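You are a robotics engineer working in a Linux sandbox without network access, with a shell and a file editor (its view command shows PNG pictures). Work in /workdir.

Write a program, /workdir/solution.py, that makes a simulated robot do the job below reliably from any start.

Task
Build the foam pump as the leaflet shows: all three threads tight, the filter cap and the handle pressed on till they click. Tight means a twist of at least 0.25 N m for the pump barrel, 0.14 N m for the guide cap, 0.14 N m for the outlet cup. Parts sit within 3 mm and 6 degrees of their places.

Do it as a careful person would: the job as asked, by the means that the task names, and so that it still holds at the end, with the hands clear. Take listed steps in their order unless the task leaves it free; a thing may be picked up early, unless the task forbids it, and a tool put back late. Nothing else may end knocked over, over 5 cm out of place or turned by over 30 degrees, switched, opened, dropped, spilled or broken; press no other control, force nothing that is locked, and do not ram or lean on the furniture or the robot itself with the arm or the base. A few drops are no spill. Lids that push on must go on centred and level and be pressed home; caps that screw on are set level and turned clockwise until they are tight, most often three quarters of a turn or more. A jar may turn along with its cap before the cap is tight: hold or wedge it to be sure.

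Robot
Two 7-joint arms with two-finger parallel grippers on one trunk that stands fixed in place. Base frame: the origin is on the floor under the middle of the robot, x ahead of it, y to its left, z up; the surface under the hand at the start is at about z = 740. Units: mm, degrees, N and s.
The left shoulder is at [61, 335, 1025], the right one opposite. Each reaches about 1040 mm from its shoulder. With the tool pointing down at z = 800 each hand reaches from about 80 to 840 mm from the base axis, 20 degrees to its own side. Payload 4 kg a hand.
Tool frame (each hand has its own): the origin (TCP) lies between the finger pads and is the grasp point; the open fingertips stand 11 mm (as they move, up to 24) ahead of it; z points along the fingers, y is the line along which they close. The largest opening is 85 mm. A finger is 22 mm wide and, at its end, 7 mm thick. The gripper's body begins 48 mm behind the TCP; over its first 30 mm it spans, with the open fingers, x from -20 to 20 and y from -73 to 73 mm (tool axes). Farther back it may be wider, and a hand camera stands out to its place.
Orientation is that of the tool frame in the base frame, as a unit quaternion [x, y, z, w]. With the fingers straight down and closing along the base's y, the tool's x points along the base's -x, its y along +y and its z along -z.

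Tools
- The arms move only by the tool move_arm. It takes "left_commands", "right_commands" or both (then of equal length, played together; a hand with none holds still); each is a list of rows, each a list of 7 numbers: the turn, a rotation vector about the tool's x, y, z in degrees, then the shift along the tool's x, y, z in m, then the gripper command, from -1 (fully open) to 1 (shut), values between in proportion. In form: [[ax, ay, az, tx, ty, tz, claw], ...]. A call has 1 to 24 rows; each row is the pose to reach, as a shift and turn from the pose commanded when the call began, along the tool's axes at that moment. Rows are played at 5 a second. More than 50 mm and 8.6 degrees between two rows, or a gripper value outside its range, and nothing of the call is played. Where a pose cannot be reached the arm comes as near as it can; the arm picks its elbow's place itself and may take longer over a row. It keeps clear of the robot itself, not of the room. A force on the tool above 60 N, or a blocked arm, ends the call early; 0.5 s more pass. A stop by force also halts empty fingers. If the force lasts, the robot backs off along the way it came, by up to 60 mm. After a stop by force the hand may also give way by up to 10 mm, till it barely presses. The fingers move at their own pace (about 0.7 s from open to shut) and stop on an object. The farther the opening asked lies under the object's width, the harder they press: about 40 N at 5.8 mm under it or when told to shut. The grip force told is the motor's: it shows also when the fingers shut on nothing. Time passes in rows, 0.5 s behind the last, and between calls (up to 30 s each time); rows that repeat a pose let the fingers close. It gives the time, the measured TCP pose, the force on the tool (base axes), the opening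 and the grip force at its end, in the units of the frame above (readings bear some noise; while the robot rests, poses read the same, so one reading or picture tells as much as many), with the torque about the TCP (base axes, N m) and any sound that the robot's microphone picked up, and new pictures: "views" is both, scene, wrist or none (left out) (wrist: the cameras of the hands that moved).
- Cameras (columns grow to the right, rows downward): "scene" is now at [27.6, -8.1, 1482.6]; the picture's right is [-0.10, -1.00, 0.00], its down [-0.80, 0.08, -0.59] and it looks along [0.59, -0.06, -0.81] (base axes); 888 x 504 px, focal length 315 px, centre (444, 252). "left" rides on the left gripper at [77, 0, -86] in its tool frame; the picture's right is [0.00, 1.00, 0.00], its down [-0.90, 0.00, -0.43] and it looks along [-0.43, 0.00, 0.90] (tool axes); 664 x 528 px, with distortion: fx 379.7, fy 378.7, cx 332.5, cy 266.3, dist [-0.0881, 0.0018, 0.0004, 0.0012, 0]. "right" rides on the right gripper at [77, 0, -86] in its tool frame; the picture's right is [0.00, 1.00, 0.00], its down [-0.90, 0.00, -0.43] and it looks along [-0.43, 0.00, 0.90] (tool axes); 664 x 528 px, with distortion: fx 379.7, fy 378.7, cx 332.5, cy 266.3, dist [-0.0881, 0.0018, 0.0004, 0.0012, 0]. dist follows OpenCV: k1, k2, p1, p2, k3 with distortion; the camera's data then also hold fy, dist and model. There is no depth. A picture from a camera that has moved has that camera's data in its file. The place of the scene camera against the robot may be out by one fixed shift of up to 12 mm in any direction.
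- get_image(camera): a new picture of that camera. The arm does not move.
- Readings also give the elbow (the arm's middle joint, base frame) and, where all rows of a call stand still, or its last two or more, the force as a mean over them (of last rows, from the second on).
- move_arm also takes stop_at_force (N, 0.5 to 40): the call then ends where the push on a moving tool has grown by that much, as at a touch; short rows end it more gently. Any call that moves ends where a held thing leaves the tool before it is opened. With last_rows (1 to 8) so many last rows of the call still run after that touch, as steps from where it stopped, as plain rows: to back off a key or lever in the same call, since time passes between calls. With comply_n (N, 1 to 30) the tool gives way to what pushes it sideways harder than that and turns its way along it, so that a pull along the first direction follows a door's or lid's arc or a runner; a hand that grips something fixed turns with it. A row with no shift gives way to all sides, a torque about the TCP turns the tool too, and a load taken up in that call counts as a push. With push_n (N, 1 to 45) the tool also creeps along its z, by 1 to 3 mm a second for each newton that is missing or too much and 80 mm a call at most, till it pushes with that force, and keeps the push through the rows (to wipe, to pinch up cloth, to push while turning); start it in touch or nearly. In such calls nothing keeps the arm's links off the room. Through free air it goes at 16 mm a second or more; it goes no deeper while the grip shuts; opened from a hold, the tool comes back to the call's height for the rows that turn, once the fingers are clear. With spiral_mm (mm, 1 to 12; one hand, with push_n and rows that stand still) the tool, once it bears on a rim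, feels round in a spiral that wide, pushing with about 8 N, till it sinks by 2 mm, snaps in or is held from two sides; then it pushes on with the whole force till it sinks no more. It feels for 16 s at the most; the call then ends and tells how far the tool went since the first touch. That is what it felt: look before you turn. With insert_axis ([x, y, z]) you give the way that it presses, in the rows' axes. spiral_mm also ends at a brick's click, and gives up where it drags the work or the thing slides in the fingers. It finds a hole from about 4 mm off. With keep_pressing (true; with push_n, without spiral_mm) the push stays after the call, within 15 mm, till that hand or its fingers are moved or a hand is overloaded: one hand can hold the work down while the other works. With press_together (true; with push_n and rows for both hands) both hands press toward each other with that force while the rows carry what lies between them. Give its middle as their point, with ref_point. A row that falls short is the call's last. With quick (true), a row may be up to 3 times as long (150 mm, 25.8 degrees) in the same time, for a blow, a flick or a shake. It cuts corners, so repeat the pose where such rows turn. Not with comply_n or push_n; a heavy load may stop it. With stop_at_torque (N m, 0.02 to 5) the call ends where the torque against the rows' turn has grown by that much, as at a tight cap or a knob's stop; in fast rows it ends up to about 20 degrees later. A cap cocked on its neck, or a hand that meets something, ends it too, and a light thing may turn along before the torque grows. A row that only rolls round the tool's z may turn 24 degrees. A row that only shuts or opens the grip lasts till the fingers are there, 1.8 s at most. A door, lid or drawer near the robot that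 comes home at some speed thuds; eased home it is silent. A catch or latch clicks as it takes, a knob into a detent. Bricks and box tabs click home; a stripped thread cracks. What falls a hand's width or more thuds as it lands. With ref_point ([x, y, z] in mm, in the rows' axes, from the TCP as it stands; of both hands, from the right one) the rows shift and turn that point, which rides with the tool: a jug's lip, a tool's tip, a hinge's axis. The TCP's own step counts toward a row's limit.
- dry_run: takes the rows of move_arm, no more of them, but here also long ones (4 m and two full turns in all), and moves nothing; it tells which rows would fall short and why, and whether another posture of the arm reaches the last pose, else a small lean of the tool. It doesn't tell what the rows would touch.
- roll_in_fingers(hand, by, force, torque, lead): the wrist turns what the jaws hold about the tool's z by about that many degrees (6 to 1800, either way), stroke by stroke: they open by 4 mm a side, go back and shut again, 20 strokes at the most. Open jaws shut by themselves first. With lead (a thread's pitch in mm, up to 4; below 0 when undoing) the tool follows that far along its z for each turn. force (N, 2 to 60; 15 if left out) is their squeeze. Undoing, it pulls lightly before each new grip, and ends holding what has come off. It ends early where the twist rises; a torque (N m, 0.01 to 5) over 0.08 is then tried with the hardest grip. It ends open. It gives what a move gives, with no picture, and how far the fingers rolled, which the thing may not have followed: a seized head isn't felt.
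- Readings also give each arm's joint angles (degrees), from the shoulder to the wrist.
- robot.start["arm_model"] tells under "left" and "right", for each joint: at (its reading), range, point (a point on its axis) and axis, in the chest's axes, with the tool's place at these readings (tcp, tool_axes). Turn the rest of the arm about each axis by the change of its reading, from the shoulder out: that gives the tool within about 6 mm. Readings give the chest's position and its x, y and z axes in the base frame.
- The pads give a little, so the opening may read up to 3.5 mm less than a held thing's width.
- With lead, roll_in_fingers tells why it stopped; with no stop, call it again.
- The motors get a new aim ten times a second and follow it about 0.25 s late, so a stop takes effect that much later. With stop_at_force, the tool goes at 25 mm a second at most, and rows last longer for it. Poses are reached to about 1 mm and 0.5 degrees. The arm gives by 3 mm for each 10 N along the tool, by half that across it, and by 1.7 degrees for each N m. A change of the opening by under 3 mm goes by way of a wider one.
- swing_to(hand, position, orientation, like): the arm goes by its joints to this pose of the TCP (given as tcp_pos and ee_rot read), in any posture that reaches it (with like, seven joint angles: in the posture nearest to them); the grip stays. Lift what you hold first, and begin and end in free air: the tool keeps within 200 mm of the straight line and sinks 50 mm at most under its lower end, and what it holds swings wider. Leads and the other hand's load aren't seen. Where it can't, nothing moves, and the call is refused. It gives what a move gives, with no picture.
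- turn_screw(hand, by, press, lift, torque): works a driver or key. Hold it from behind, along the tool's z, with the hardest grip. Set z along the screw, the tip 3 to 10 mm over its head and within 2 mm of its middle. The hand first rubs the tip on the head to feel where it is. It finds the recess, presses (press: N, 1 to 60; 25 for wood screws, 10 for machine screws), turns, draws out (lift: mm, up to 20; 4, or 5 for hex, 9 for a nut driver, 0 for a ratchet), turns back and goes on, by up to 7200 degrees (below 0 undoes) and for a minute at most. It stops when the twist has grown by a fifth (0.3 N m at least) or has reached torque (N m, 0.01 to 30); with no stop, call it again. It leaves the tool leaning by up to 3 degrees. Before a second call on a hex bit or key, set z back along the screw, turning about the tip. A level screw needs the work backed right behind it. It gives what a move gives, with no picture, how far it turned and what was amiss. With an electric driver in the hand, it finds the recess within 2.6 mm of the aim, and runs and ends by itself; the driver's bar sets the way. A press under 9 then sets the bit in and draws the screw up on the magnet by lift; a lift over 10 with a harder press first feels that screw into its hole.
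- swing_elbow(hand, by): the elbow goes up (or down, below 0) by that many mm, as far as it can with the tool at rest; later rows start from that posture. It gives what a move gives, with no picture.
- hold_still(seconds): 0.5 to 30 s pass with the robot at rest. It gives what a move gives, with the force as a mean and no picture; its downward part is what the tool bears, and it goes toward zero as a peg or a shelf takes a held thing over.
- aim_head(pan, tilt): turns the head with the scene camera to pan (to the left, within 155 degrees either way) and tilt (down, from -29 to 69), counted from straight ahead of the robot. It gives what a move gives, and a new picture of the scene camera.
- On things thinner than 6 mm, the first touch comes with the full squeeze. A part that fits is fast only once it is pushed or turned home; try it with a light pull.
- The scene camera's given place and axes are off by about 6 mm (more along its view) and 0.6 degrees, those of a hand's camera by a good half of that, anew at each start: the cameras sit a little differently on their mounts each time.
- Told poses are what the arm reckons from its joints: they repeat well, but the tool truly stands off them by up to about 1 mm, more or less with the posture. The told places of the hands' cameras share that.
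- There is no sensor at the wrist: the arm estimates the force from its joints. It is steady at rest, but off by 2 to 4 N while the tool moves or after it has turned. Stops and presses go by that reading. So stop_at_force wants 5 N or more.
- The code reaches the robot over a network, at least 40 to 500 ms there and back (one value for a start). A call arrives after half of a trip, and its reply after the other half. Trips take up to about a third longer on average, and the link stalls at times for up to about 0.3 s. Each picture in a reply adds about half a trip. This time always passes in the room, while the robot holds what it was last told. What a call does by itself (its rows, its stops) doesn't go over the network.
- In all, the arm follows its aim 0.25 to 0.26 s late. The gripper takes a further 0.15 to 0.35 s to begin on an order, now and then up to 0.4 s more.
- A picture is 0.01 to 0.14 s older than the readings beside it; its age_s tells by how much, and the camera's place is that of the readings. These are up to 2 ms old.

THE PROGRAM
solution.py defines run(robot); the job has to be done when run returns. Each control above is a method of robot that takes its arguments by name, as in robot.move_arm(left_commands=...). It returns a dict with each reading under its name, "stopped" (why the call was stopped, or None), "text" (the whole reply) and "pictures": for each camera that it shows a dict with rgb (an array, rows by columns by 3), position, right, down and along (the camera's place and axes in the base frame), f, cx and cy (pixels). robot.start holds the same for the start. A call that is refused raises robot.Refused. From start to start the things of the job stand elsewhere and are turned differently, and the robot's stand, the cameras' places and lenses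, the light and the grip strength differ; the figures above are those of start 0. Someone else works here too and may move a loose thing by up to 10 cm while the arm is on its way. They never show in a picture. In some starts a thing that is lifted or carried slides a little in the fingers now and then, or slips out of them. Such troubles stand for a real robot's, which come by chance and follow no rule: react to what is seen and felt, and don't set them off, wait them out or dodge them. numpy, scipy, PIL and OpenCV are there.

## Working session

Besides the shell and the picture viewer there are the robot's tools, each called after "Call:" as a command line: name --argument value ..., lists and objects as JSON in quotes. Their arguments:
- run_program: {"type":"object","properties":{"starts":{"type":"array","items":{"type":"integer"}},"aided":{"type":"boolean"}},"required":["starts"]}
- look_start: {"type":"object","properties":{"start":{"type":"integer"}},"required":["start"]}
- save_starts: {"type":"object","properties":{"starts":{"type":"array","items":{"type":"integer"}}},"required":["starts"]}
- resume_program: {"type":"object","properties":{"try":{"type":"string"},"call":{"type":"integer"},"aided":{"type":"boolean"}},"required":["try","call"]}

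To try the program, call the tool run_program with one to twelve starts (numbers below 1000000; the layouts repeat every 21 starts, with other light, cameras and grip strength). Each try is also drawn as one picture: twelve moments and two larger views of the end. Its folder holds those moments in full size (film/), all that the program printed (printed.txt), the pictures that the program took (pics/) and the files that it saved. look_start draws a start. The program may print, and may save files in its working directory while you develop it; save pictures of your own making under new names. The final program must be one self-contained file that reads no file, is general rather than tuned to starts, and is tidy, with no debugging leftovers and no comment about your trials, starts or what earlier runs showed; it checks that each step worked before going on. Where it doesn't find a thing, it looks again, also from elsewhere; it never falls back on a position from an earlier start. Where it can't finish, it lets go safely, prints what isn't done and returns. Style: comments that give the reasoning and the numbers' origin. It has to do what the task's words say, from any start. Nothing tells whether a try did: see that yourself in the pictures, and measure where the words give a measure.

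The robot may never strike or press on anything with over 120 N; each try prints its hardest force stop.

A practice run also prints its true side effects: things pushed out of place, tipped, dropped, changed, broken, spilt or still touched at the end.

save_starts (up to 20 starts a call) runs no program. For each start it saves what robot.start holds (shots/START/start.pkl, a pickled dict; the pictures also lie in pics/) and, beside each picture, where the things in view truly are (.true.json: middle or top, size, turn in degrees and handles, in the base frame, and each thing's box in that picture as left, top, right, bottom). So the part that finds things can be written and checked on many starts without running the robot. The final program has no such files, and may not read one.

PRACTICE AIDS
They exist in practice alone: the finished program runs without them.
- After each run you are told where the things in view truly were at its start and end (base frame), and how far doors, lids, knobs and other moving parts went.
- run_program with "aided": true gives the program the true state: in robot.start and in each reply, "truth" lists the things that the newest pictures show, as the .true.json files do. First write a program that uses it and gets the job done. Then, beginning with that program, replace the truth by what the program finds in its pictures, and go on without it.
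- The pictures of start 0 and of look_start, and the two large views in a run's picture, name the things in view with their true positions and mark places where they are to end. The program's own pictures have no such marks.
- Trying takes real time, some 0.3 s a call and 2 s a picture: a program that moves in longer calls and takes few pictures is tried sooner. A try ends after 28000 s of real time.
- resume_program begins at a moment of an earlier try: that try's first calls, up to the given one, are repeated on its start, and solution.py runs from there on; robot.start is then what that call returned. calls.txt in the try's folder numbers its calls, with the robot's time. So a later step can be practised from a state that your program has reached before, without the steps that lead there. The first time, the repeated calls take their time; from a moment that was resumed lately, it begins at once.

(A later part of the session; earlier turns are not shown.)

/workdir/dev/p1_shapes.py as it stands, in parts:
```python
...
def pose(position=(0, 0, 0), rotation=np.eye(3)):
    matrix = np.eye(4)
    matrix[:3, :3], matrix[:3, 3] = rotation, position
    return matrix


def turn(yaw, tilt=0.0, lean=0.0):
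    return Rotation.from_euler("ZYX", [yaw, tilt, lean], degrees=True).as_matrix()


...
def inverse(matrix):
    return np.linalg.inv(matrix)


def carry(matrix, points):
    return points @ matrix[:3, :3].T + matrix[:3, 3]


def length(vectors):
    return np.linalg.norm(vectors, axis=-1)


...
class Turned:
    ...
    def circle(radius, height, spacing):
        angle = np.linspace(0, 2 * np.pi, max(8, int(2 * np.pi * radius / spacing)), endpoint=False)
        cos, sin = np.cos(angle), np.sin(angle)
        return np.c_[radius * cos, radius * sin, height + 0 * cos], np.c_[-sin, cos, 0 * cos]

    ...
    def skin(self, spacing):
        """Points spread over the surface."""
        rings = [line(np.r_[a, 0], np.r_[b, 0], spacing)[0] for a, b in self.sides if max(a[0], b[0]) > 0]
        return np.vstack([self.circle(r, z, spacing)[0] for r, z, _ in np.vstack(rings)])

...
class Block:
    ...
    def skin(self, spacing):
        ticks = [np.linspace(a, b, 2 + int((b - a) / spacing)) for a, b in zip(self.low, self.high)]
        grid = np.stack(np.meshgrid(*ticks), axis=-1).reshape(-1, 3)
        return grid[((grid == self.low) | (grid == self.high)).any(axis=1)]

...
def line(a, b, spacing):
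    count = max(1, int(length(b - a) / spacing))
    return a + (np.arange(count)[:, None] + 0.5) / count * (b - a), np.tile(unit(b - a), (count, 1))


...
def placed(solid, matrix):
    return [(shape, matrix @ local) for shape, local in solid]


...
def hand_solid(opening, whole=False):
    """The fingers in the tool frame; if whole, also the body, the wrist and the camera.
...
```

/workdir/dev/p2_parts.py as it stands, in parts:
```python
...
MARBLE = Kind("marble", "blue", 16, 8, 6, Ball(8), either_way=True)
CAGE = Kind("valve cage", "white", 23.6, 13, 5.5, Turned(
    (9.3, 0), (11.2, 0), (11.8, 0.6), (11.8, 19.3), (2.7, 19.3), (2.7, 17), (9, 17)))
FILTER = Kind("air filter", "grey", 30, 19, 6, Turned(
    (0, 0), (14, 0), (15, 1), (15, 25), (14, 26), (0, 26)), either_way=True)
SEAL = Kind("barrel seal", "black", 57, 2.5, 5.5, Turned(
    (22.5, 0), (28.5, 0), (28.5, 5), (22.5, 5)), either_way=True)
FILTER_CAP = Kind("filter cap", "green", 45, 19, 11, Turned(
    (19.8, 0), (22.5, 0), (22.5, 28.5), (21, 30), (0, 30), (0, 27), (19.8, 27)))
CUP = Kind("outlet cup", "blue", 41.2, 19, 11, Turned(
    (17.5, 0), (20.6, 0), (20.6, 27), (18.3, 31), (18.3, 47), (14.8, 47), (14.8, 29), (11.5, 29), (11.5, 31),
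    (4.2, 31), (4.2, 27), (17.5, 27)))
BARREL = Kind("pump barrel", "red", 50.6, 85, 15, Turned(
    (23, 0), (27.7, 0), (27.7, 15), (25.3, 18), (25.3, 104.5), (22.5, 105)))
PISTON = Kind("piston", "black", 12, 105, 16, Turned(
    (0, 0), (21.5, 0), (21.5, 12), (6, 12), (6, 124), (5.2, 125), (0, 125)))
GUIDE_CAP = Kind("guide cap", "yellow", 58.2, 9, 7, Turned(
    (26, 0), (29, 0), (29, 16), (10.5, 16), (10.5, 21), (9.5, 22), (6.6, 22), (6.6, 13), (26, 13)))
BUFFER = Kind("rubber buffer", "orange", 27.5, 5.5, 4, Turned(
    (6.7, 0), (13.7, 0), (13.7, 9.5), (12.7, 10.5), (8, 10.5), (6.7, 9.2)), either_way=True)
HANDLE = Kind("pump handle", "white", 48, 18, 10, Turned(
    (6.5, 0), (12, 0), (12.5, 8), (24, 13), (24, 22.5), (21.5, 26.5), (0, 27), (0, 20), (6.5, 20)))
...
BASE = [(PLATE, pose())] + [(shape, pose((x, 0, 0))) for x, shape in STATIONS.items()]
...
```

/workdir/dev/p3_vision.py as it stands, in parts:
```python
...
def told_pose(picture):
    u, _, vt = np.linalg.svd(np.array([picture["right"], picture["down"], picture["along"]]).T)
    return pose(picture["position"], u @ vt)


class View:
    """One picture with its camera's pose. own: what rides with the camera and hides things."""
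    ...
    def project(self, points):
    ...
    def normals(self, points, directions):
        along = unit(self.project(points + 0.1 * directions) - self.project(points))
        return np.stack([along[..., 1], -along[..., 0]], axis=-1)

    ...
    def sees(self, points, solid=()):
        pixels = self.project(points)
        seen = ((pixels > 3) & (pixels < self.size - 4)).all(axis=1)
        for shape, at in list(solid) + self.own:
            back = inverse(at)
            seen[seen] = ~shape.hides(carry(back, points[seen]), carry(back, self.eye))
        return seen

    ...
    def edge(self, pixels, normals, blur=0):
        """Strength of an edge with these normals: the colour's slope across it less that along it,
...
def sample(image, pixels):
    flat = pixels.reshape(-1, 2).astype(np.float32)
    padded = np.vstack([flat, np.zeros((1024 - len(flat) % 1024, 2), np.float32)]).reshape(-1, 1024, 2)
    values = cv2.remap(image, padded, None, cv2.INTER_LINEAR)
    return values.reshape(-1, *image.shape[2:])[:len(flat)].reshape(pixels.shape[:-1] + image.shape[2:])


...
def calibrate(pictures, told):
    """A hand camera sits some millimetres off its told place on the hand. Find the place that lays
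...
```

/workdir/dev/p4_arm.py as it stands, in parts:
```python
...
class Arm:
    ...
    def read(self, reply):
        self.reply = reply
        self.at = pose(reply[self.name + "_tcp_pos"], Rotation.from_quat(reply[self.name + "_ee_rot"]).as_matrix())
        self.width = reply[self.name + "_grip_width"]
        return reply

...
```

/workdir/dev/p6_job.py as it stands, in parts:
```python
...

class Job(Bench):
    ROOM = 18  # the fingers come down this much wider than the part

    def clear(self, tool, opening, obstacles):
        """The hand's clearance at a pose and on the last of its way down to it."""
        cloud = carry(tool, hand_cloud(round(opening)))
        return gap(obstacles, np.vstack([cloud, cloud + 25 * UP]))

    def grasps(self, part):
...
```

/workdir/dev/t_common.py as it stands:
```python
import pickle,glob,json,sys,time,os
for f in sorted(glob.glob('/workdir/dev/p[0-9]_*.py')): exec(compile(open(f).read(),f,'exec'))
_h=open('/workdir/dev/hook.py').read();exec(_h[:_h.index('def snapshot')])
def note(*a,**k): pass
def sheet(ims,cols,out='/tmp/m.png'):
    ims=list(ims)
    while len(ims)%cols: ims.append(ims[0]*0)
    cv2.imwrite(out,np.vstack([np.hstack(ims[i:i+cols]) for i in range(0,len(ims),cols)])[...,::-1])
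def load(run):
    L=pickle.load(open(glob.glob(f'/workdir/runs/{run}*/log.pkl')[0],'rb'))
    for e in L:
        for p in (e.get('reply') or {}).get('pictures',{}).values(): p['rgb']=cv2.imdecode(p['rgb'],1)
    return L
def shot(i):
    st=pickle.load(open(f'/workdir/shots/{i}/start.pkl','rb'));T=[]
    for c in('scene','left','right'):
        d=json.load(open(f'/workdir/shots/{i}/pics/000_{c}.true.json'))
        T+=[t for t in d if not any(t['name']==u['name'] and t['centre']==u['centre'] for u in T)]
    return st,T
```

```bash
cd /workdir/dev; sed -i 's/^class Job(Bench):/class Planner(Bench):/' p6_job.py; sed -i '1s/^$/\n\nclass Job(Planner):/' p7_steps.py
python3 - <<'E'
exec(open('t_common.py').read())
L=load('011')
for e in L:
    p=(e.get('reply') or {}).get('pictures',{}).get('left')
    if p is not None and e['call']<130:
        im=p['rgb'].reshape(-1,3).astype(float);k=(im[:,0]>im[:,2]*1.08)&(im[:,0]<im[:,2]*1.4)&(im[:,1]>100)
        print(e['call'],np.median(im[k],0),round(k.mean(),2),end=' | ')
print()
for i in list(range(0,21))+[21,22,23]:
    st,T=shot(i);print(i,st['head pan, tilt'],[(t['centre'],t['size'],t['yaw'],t['tilt']) for t in T if t['name']=='leaflet'],[t['centre'][:2] for t in T if t['name']=='foam pump base'])
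ims=[cv2.resize(shot(i)[0]['pictures'][h]['rgb'][::-1,::-1],(222,176),interpolation=cv2.INTER_AREA) for i in range(21,41) for h in('left','right')]
sheet(ims,8)
E
```

```text
0 [144. 136. 123.] 0.65 | 5 [139. 130. 117.] 0.46 | 7 [126. 120. 109.] 0.51 | 15 [134. 125. 112.] 0.36 | 22 [139. 131. 118.] 0.44 | 24 [142. 135. 123.] 0.63 | 30 [142. 134. 119.] 0.44 | 39 [140. 131. 117.] 0.52 | 41 [139. 130. 116.] 0.5 | 49 [137. 128. 115.] 0.35 | 56 [132. 124. 112.] 0.41 | 58 [128. 121. 111.] 0.56 | 65 [141. 132. 118.] 0.46 | 72 [147. 138. 123.] 0.54 | 74 [150. 141. 126.] 0.65 | 81 [134. 127. 116.] 0.37 | 90 [131. 124. 114.] 0.4 | 92 [127. 120. 110.] 0.53 | 100 [147. 138. 124.] 0.4 | 107 [144. 135. 122.] 0.45 | 109 [134. 126. 113.] 0.66 | 117 [129. 122. 111.] 0.35 | 129 [135. 127. 116.] 0.4 | Traceback (most recent call last):
  File "<stdin>", line 10, in <module>
  File "<string>", line 18, in shot
  File "<string>", line 18, in <genexpr>
TypeError: string indices must be integers, not 'str'
```

View /tmp/m.png

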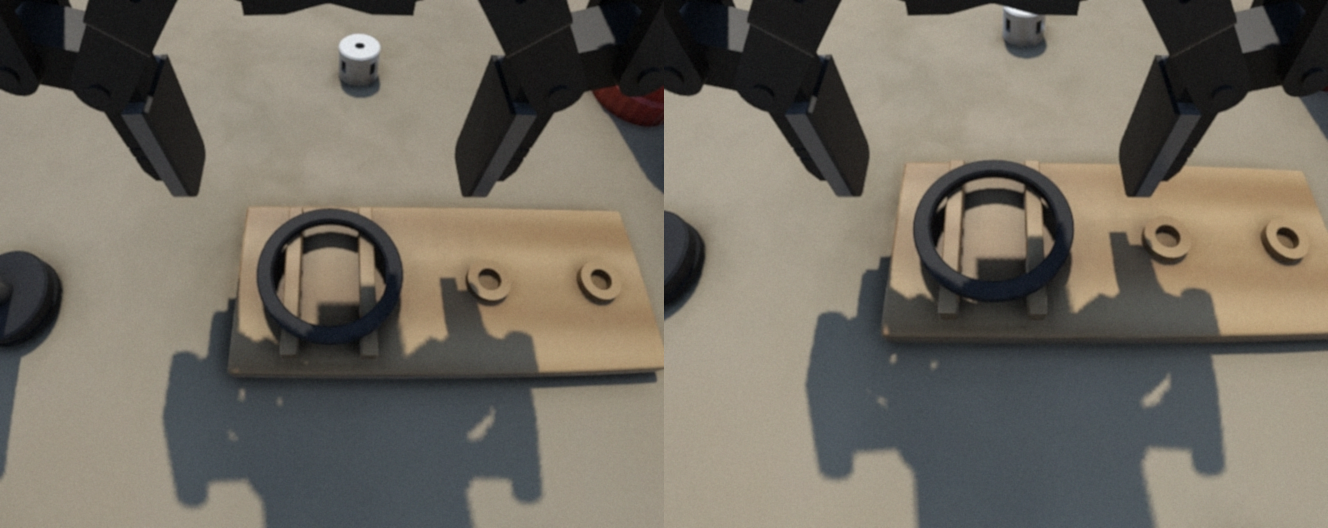

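```bash
cd /workdir/dev; sed -i "s/        d=json.load(open(f'\/workdir\/shots\/{i}\/pics\/000_{c}.true.json'))/&;d=d if isinstance(d,list) else d['things']/" t_common.py
python3 - <<'E'
exec(open('t_common.py').read())
for i in list(range(0,24)):
    st,T=shot(i);print(i,st['head pan, tilt'],[(t['centre'],t['size'],t['yaw']) for t in T if t['name']=='leaflet'],[t['centre'][:2] for t in T if t['name']=='foam pump base'])
ims=[cv2.resize(shot(i)[0]['pictures'][h]['rgb'][::-1,::-1],(222,176),interpolation=cv2.INTER_AREA) for i in range(21,41) for h in('left','right')]
sheet(ims,8,'/tmp/m2.png')
E
```

```text
0 [-5.6, 53.7] [] [[605.0, 0.0]]
1 [-4.1, 51.4] [] [[605.0, 0.0]]
2 [-7.4, 52.0] [] [[605.0, -100.0]]
3 [-3.3, 50.6] [] [[605.0, -50.0]]
4 [-5.6, 54.0] [] [[605.0, -50.0]]
5 [8.4, 54.7] [] [[605.0, 100.0]]
6 [0.1, 52.8] [] [[605.0, -50.0]]
7 [-6.3, 51.6] [] [[655.0, -50.0]]
8 [3.6, 54.1] [] [[605.0, 50.0]]
9 [-9.9, 52.3] [] [[605.0, -50.0]]
10 [-3.3, 53.6] [([922.0, -1.0, 873.0], [420.0, 193.0, 265.0], -87.0)] [[605.0, 50.0]]
11 [-7.2, 49.8] [] [[605.0, -100.0]]
12 [1.8, 53.3] [] [[605.0, 0.0]]
13 [-0.6, 54.4] [] [[655.0, 50.0]]
14 [3.9, 51.4] [] [[655.0, 0.0]]
15 [-3.8, 52.6] [] [[605.0, 0.0]]
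16 [17.0, 57.2] [([893.0, 100.0, 873.0], [420.0, 193.0, 265.0], -90.0)] [[605.0, 100.0]]
17 [-0.1, 53.5] [] [[605.0, 50.0]]
18 [-6.6, 55.0] [([914.0, 62.0, 873.0], [420.0, 193.0, 265.0], -92.0)] [[605.0, -50.0]]
19 [-7.2, 49.3] [] [[655.0, -50.0]]
20 [0.0, 49.4] [] [[655.0, 50.0]]
21 [-1.5, 52.3] [] [[605.0, 0.0]]
22 [-5.2, 52.0] [] [[605.0, 0.0]]
23 [-20.9, 54.1] [] [[605.0, -100.0]]
```

View /tmp/m2.png

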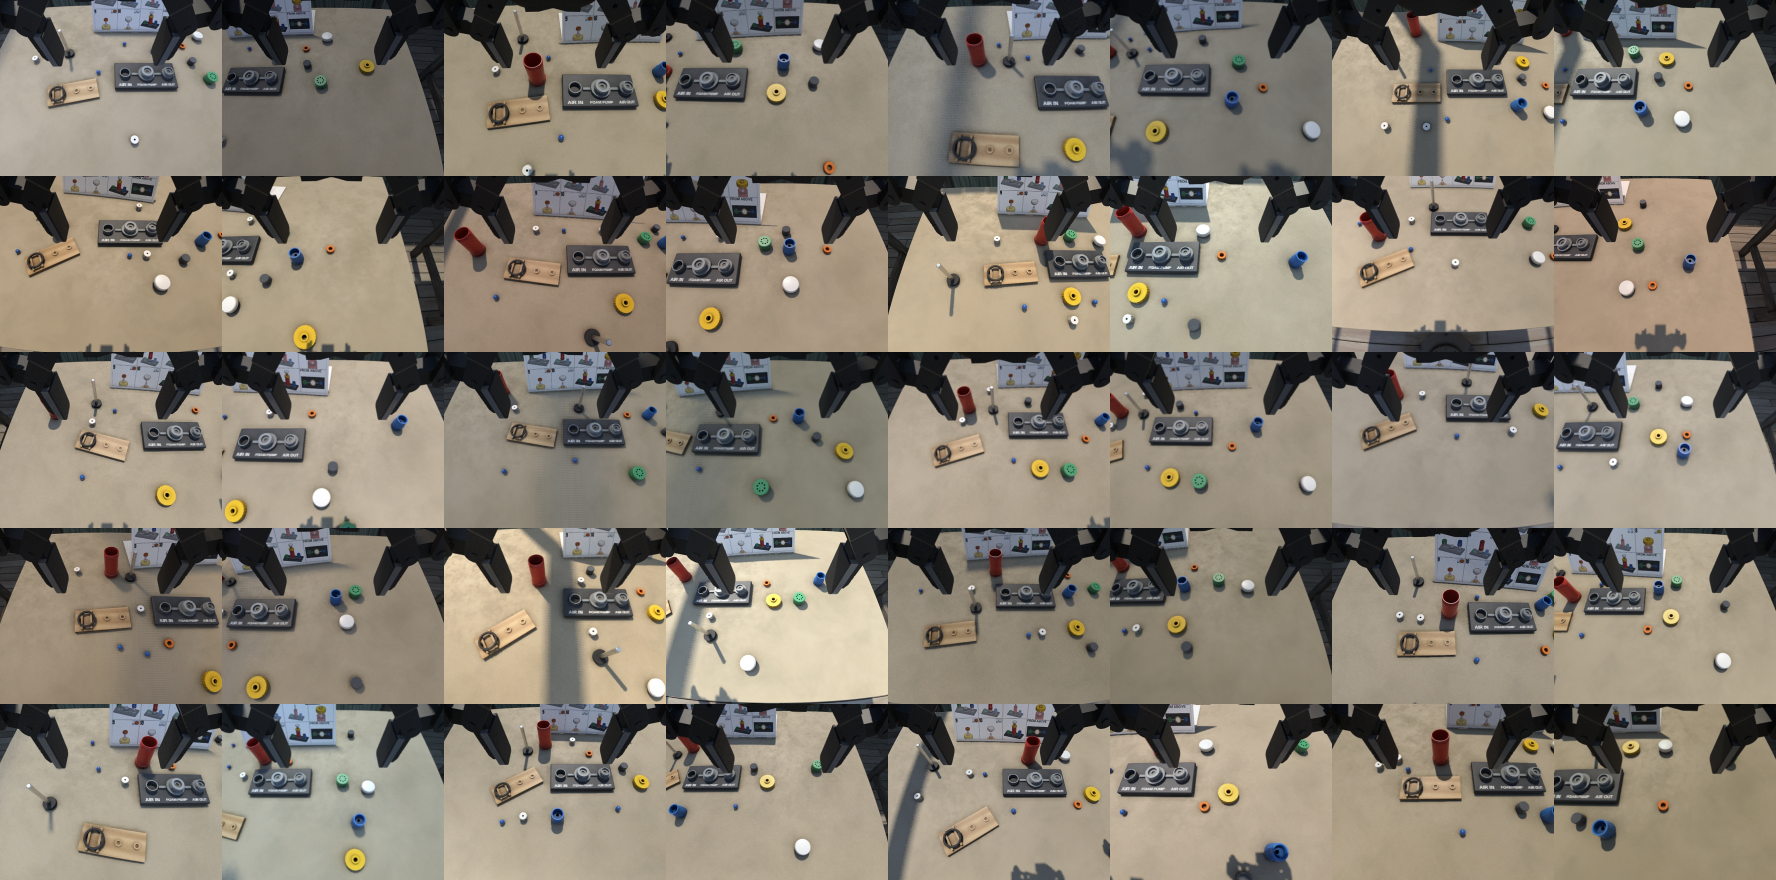

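```bash
cd /workdir/dev; cat > c1.py <<'E'
exec(open('t_common.py').read())
KINDS={k.name:k for k in (MARBLE,CAGE,FILTER,SEAL,FILTER_CAP,CUP,BARREL,PISTON,GUIDE_CAP,BUFFER,HANDLE)}
data=[]
for i in range(41):
    st,T=shot(i)
    for h in('left','right'):
        at=pose(st[h+'_tcp_pos'],Rotation.from_quat(st[h+'_ee_rot']).as_matrix());pic=st['pictures'][h]
        cam,q=calibrate([pic],inverse(at)@told_pose(pic))
        data.append((i,h,pic,at,cam,T))
pickle.dump(data,open('/tmp/starts.pkl','wb'))
E
python3 c1.py; cat > c2.py <<'E'
exec(open('t_common.py').read())
import collections
KINDS={k.name:k for k in (MARBLE,CAGE,FILTER,SEAL,FILTER_CAP,CUP,BARREL,PISTON,GUIDE_CAP,BUFFER,HANDLE)}
D=collections.defaultdict(list)
for i,h,pic,at,cam,T in pickle.load(open('/tmp/starts.pkl','rb')):
    v=View(pic,at@cam,placed(hand_solid(85),at))
    G=np.array([(x,y,740.) for x in range(300,800,10) for y in range(-550,551,10)]);G=G[v.sees(G)]
    c=sample(v.rgb,v.project(G));br=c.sum(1);lo,hi=np.percentile(br,[50,80]);tab=np.median(c[(br>=lo)&(br<=hi)],0)
    def f(c):
        l=np.log((c+8)/(tab+8));return np.c_[l[:,0]-l[:,2],l[:,1]-(l[:,0]+l[:,2])/2,l.mean(1)]
    sol=[]
    for t in T:
        if t['name'] in KINDS: sol.append((KINDS[t['name']].shape,pose((*t['centre'][:2],t['foot_top_z'][0])),t['name']))
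    b=[t for t in T if t['name']=='foam pump base'][0];B=pose((*b['centre'][:2],740),turn(-90))
    allsol=[s[:2] for s in sol]+placed(BASE,B)
    for s,a,n in sol:
        P=carry(a,s.skin(2.5));k=v.sees(P,allsol)
        if k.mean()>.2 and v.sees(P).mean()>.97: D[n].append(f(sample(v.rgb,v.project(P[k]))))
    P=carry(B,np.array([(x,y,17.) for x in range(-105,106,10) for y in range(-45,46,10)]));k=v.sees(P,allsol)
    if k.sum()>20: D['plate'].append(f(sample(v.rgb,v.project(P[k]))))
    G=G[v.sees(G,allsol)];bd=[t for t in T if t['name']=='parts board'][0];far=length(G[:,:2]-bd['centre'][:2])>110
    D['table'].append(f(sample(v.rgb,v.project(G[far]))))
    a=pose((*bd['centre'][:2],748),turn(bd['yaw']));P=carry(a,np.array([(x,y,0.) for x in range(-80,81,8) for y in range(-30,31,10)]));k=v.sees(P,allsol)
    if k.sum()>20: D['board'].append(f(sample(v.rgb,v.project(P[k]))))
pickle.dump(D,open('/tmp/cols.pkl','wb'))
for n,L in D.items():
    m=np.array([np.median(x,0) for x in L]);a=np.vstack(L)
    print(f'{n:14s}{len(L):3d} medians min/50/max u',np.percentile(m[:,0],[0,50,100]),'w',np.percentile(m[:,1],[0,50,100]),'b',np.percentile(m[:,2],[0,50,100]),'| px 2/98 u',np.percentile(a[:,0],[2,98]),'w',np.percentile(a[:,1],[2,98]),'b',np.percentile(a[:,2],[2,98]))
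E
python3 c2.py
```

```text
marble        108 medians min/50/max u [-0.93 -0.64 -0.19] w [-0.11 -0.08 -0.05] b [-0.94 -0.44 -0.11] | px 2/98 u [-1.31 -0.03] w [-0.14 -0.01] b [-1.06 -0.02]
valve cage     87 medians min/50/max u [-0.41 -0.17 -0.07] w [-0.04 -0.03 -0.01] b [-0.56 -0.13  0.34] | px 2/98 u [-0.29  0.01] w [-0.05  0.  ] b [-0.94  0.45]
barrel seal    39 medians min/50/max u [-0.22 -0.09 -0.02] w [-0.05 -0.04 -0.03] b [-1.01 -0.83 -0.72] | px 2/98 u [-0.27  0.18] w [-0.07  0.  ] b [-1.53 -0.15]
air filter     52 medians min/50/max u [-0.3  -0.24 -0.19] w [-0.05 -0.04 -0.03] b [-0.87 -0.57 -0.42] | px 2/98 u [-0.34  0.02] w [-0.07  0.  ] b [-1.55 -0.08]
filter cap     36 medians min/50/max u [-0.4  -0.33 -0.19] w [0.13 0.28 0.38] b [-0.58 -0.37 -0.11] | px 2/98 u [-0.51  0.01] w [0.03 0.43] b [-1.34  0.11]
plate          82 medians min/50/max u [-0.34 -0.22 -0.16] w [-0.05 -0.04 -0.03] b [-0.8  -0.54 -0.28] | px 2/98 u [-0.55 -0.15] w [-0.07 -0.02] b [-1.47  0.15]
table          82 medians min/50/max u [-0.02 -0.    0.  ] w [-0.  0.  0.] b [-0.04 -0.01 -0.01] | px 2/98 u [-0.28  0.03] w [-0.02  0.01] b [-0.7   0.07]
board          55 medians min/50/max u [-0.03  0.18  0.27] w [-0.01  0.    0.02] b [-0.61 -0.04  0.08] | px 2/98 u [-0.05  0.3 ] w [-0.03  0.02] b [-1.19  0.14]
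rubber buffer  53 medians min/50/max u [0.68 0.85 0.99] w [-0.04 -0.01  0.03] b [-0.65 -0.41 -0.23] | px 2/98 u [0.08 1.47] w [-0.13  0.05] b [-1.87 -0.06]
pump handle    46 medians min/50/max u [-0.29 -0.19 -0.13] w [-0.04 -0.03 -0.01] b [0.18 0.37 0.43] | px 2/98 u [-0.28 -0.02] w [-0.04 -0.  ] b [-0.55  0.49]
pump barrel    21 medians min/50/max u [0.55 0.66 0.73] w [-0.38 -0.35 -0.28] b [-1.14 -1.04 -0.98] | px 2/98 u [0.04 1.36] w [-0.8  -0.03] b [-2.23 -0.08]
guide cap      59 medians min/50/max u [0.3  0.92 1.16] w [0.13 0.35 0.46] b [-0.36 -0.14  0.14] | px 2/98 u [0.16 1.38] w [0.05 0.52] b [-1.2   0.21]
outlet cup     51 medians min/50/max u [-1.16 -0.99 -0.74] w [-0.08 -0.06  0.  ] b [-1.04 -0.85 -0.62] | px 2/98 u [-1.97 -0.1 ] w [-0.12  0.1 ] b [-1.97 -0.06]
piston         23 medians min/50/max u [-0.22 -0.08 -0.05] w [-0.04 -0.02 -0.01] b [-0.75 -0.53 -0.29] | px 2/98 u [-0.47  0.04] w [-0.07  0.01] b [-1.81  0.19]
```

```bash
cd /workdir/dev; cat > c3.py <<'E'
exec(open('t_common.py').read())
ims=[]
S=[(shot(i)[0],[t for t in shot(i)[1] if t['name']=='leaflet']) for i in range(41)]
S=[(st['pictures'],st,t[0]) for st,t in S if t];print(len(S))
V=[]
for pics,st,t in S:
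    F=pose((*t['centre'][:2],740),turn(t['yaw']+90))
    V.append(([View(p,told_pose(p)) for p in pics.values()],F))
def sc(a,b,k=None):
    s=0
    for vs,F in V:
        P,D=line(np.array(a,float),np.array(b,float),6);P=carry(F,P);D=D@F[:3,:3].T
        for v in vs[:1] if k is None else vs:
            e=v.edge(v.project(P),v.normals(P,D),2);s+=(e/(e+.04)).mean()
    return s/len(V)
print('top',[(x,round(sc((x,-200,265),(x,200,265)),2)) for x in range(-40,110,10)])
print('bottom',[(x,round(sc((x,-200,0),(x,200,0),1),2)) for x in range(-120,-60,5)])
for x0 in(-96,-85):
  print('sides',[(x,round(sum(sc((x0,s*210,0),(x,s*210,265),1) for s in(-1,1)),2)) for x in range(-40,110,10)])
for vs,F in V[:2]:
    v=vs[0];im=v.rgb.astype(np.uint8).copy()
    for p in v.project(carry(F,np.array([(x,y,z) for x in(-96.5,96.5) for y in(-210,210) for z in(0,265)]))): cv2.circle(im,tuple(p.astype(int).tolist()),2,(255,0,255),-1)
    ims.append(cv2.resize(im[20:260,280:620],None,fx=2,fy=2))
sheet(ims,2)
E
python3 c3.py
```

```text
4
top [(-40, np.float64(0.22)), (-30, np.float64(0.18)), (-20, np.float64(0.19)), (-10, np.float64(0.3)), (0, np.float64(0.41)), (10, np.float64(0.37)), (20, np.float64(0.26)), (30, np.float64(0.22)), (40, np.float64(0.48)), (50, np.float64(0.68)), (60, np.float64(0.86)), (70, np.float64(0.78)), (80, np.float64(0.62)), (90, np.float64(0.3)), (100, np.float64(0.02))]
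bottom [(-120, np.float64(0.57)), (-115, np.float64(0.79)), (-110, np.float64(1.0)), (-105, np.float64(1.31)), (-100, np.float64(1.52)), (-95, np.float64(1.38)), (-90, np.float64(1.46)), (-85, np.float64(1.35)), (-80, np.float64(1.17)), (-75, np.float64(1.02)), (-70, np.float64(1.0)), (-65, np.float64(0.96))]
sides [(-40, np.float64(1.52)), (-30, np.float64(1.5)), (-20, np.float64(1.48)), (-10, np.float64(1.52)), (0, np.float64(1.56)), (10, np.float64(1.58)), (20, np.float64(1.62)), (30, np.float64(1.67)), (40, np.float64(1.66)), (50, np.float64(1.64)), (60, np.float64(1.6)), (70, np.float64(1.52)), (80, np.float64(1.44)), (90, np.float64(1.4)), (100, np.float64(1.34))]
sides [(-40, np.float64(1.55)), (-30, np.float64(1.51)), (-20, np.float64(1.51)), (-10, np.float64(1.54)), (0, np.float64(1.58)), (10, np.float64(1.6)), (20, np.float64(1.59)), (30, np.float64(1.6)), (40, np.float64(1.58)), (50, np.float64(1.55)), (60, np.float64(1.5)), (70, np.float64(1.44)), (80, np.float64(1.38)), (90, np.float64(1.35)), (100, np.float64(1.3))]
```

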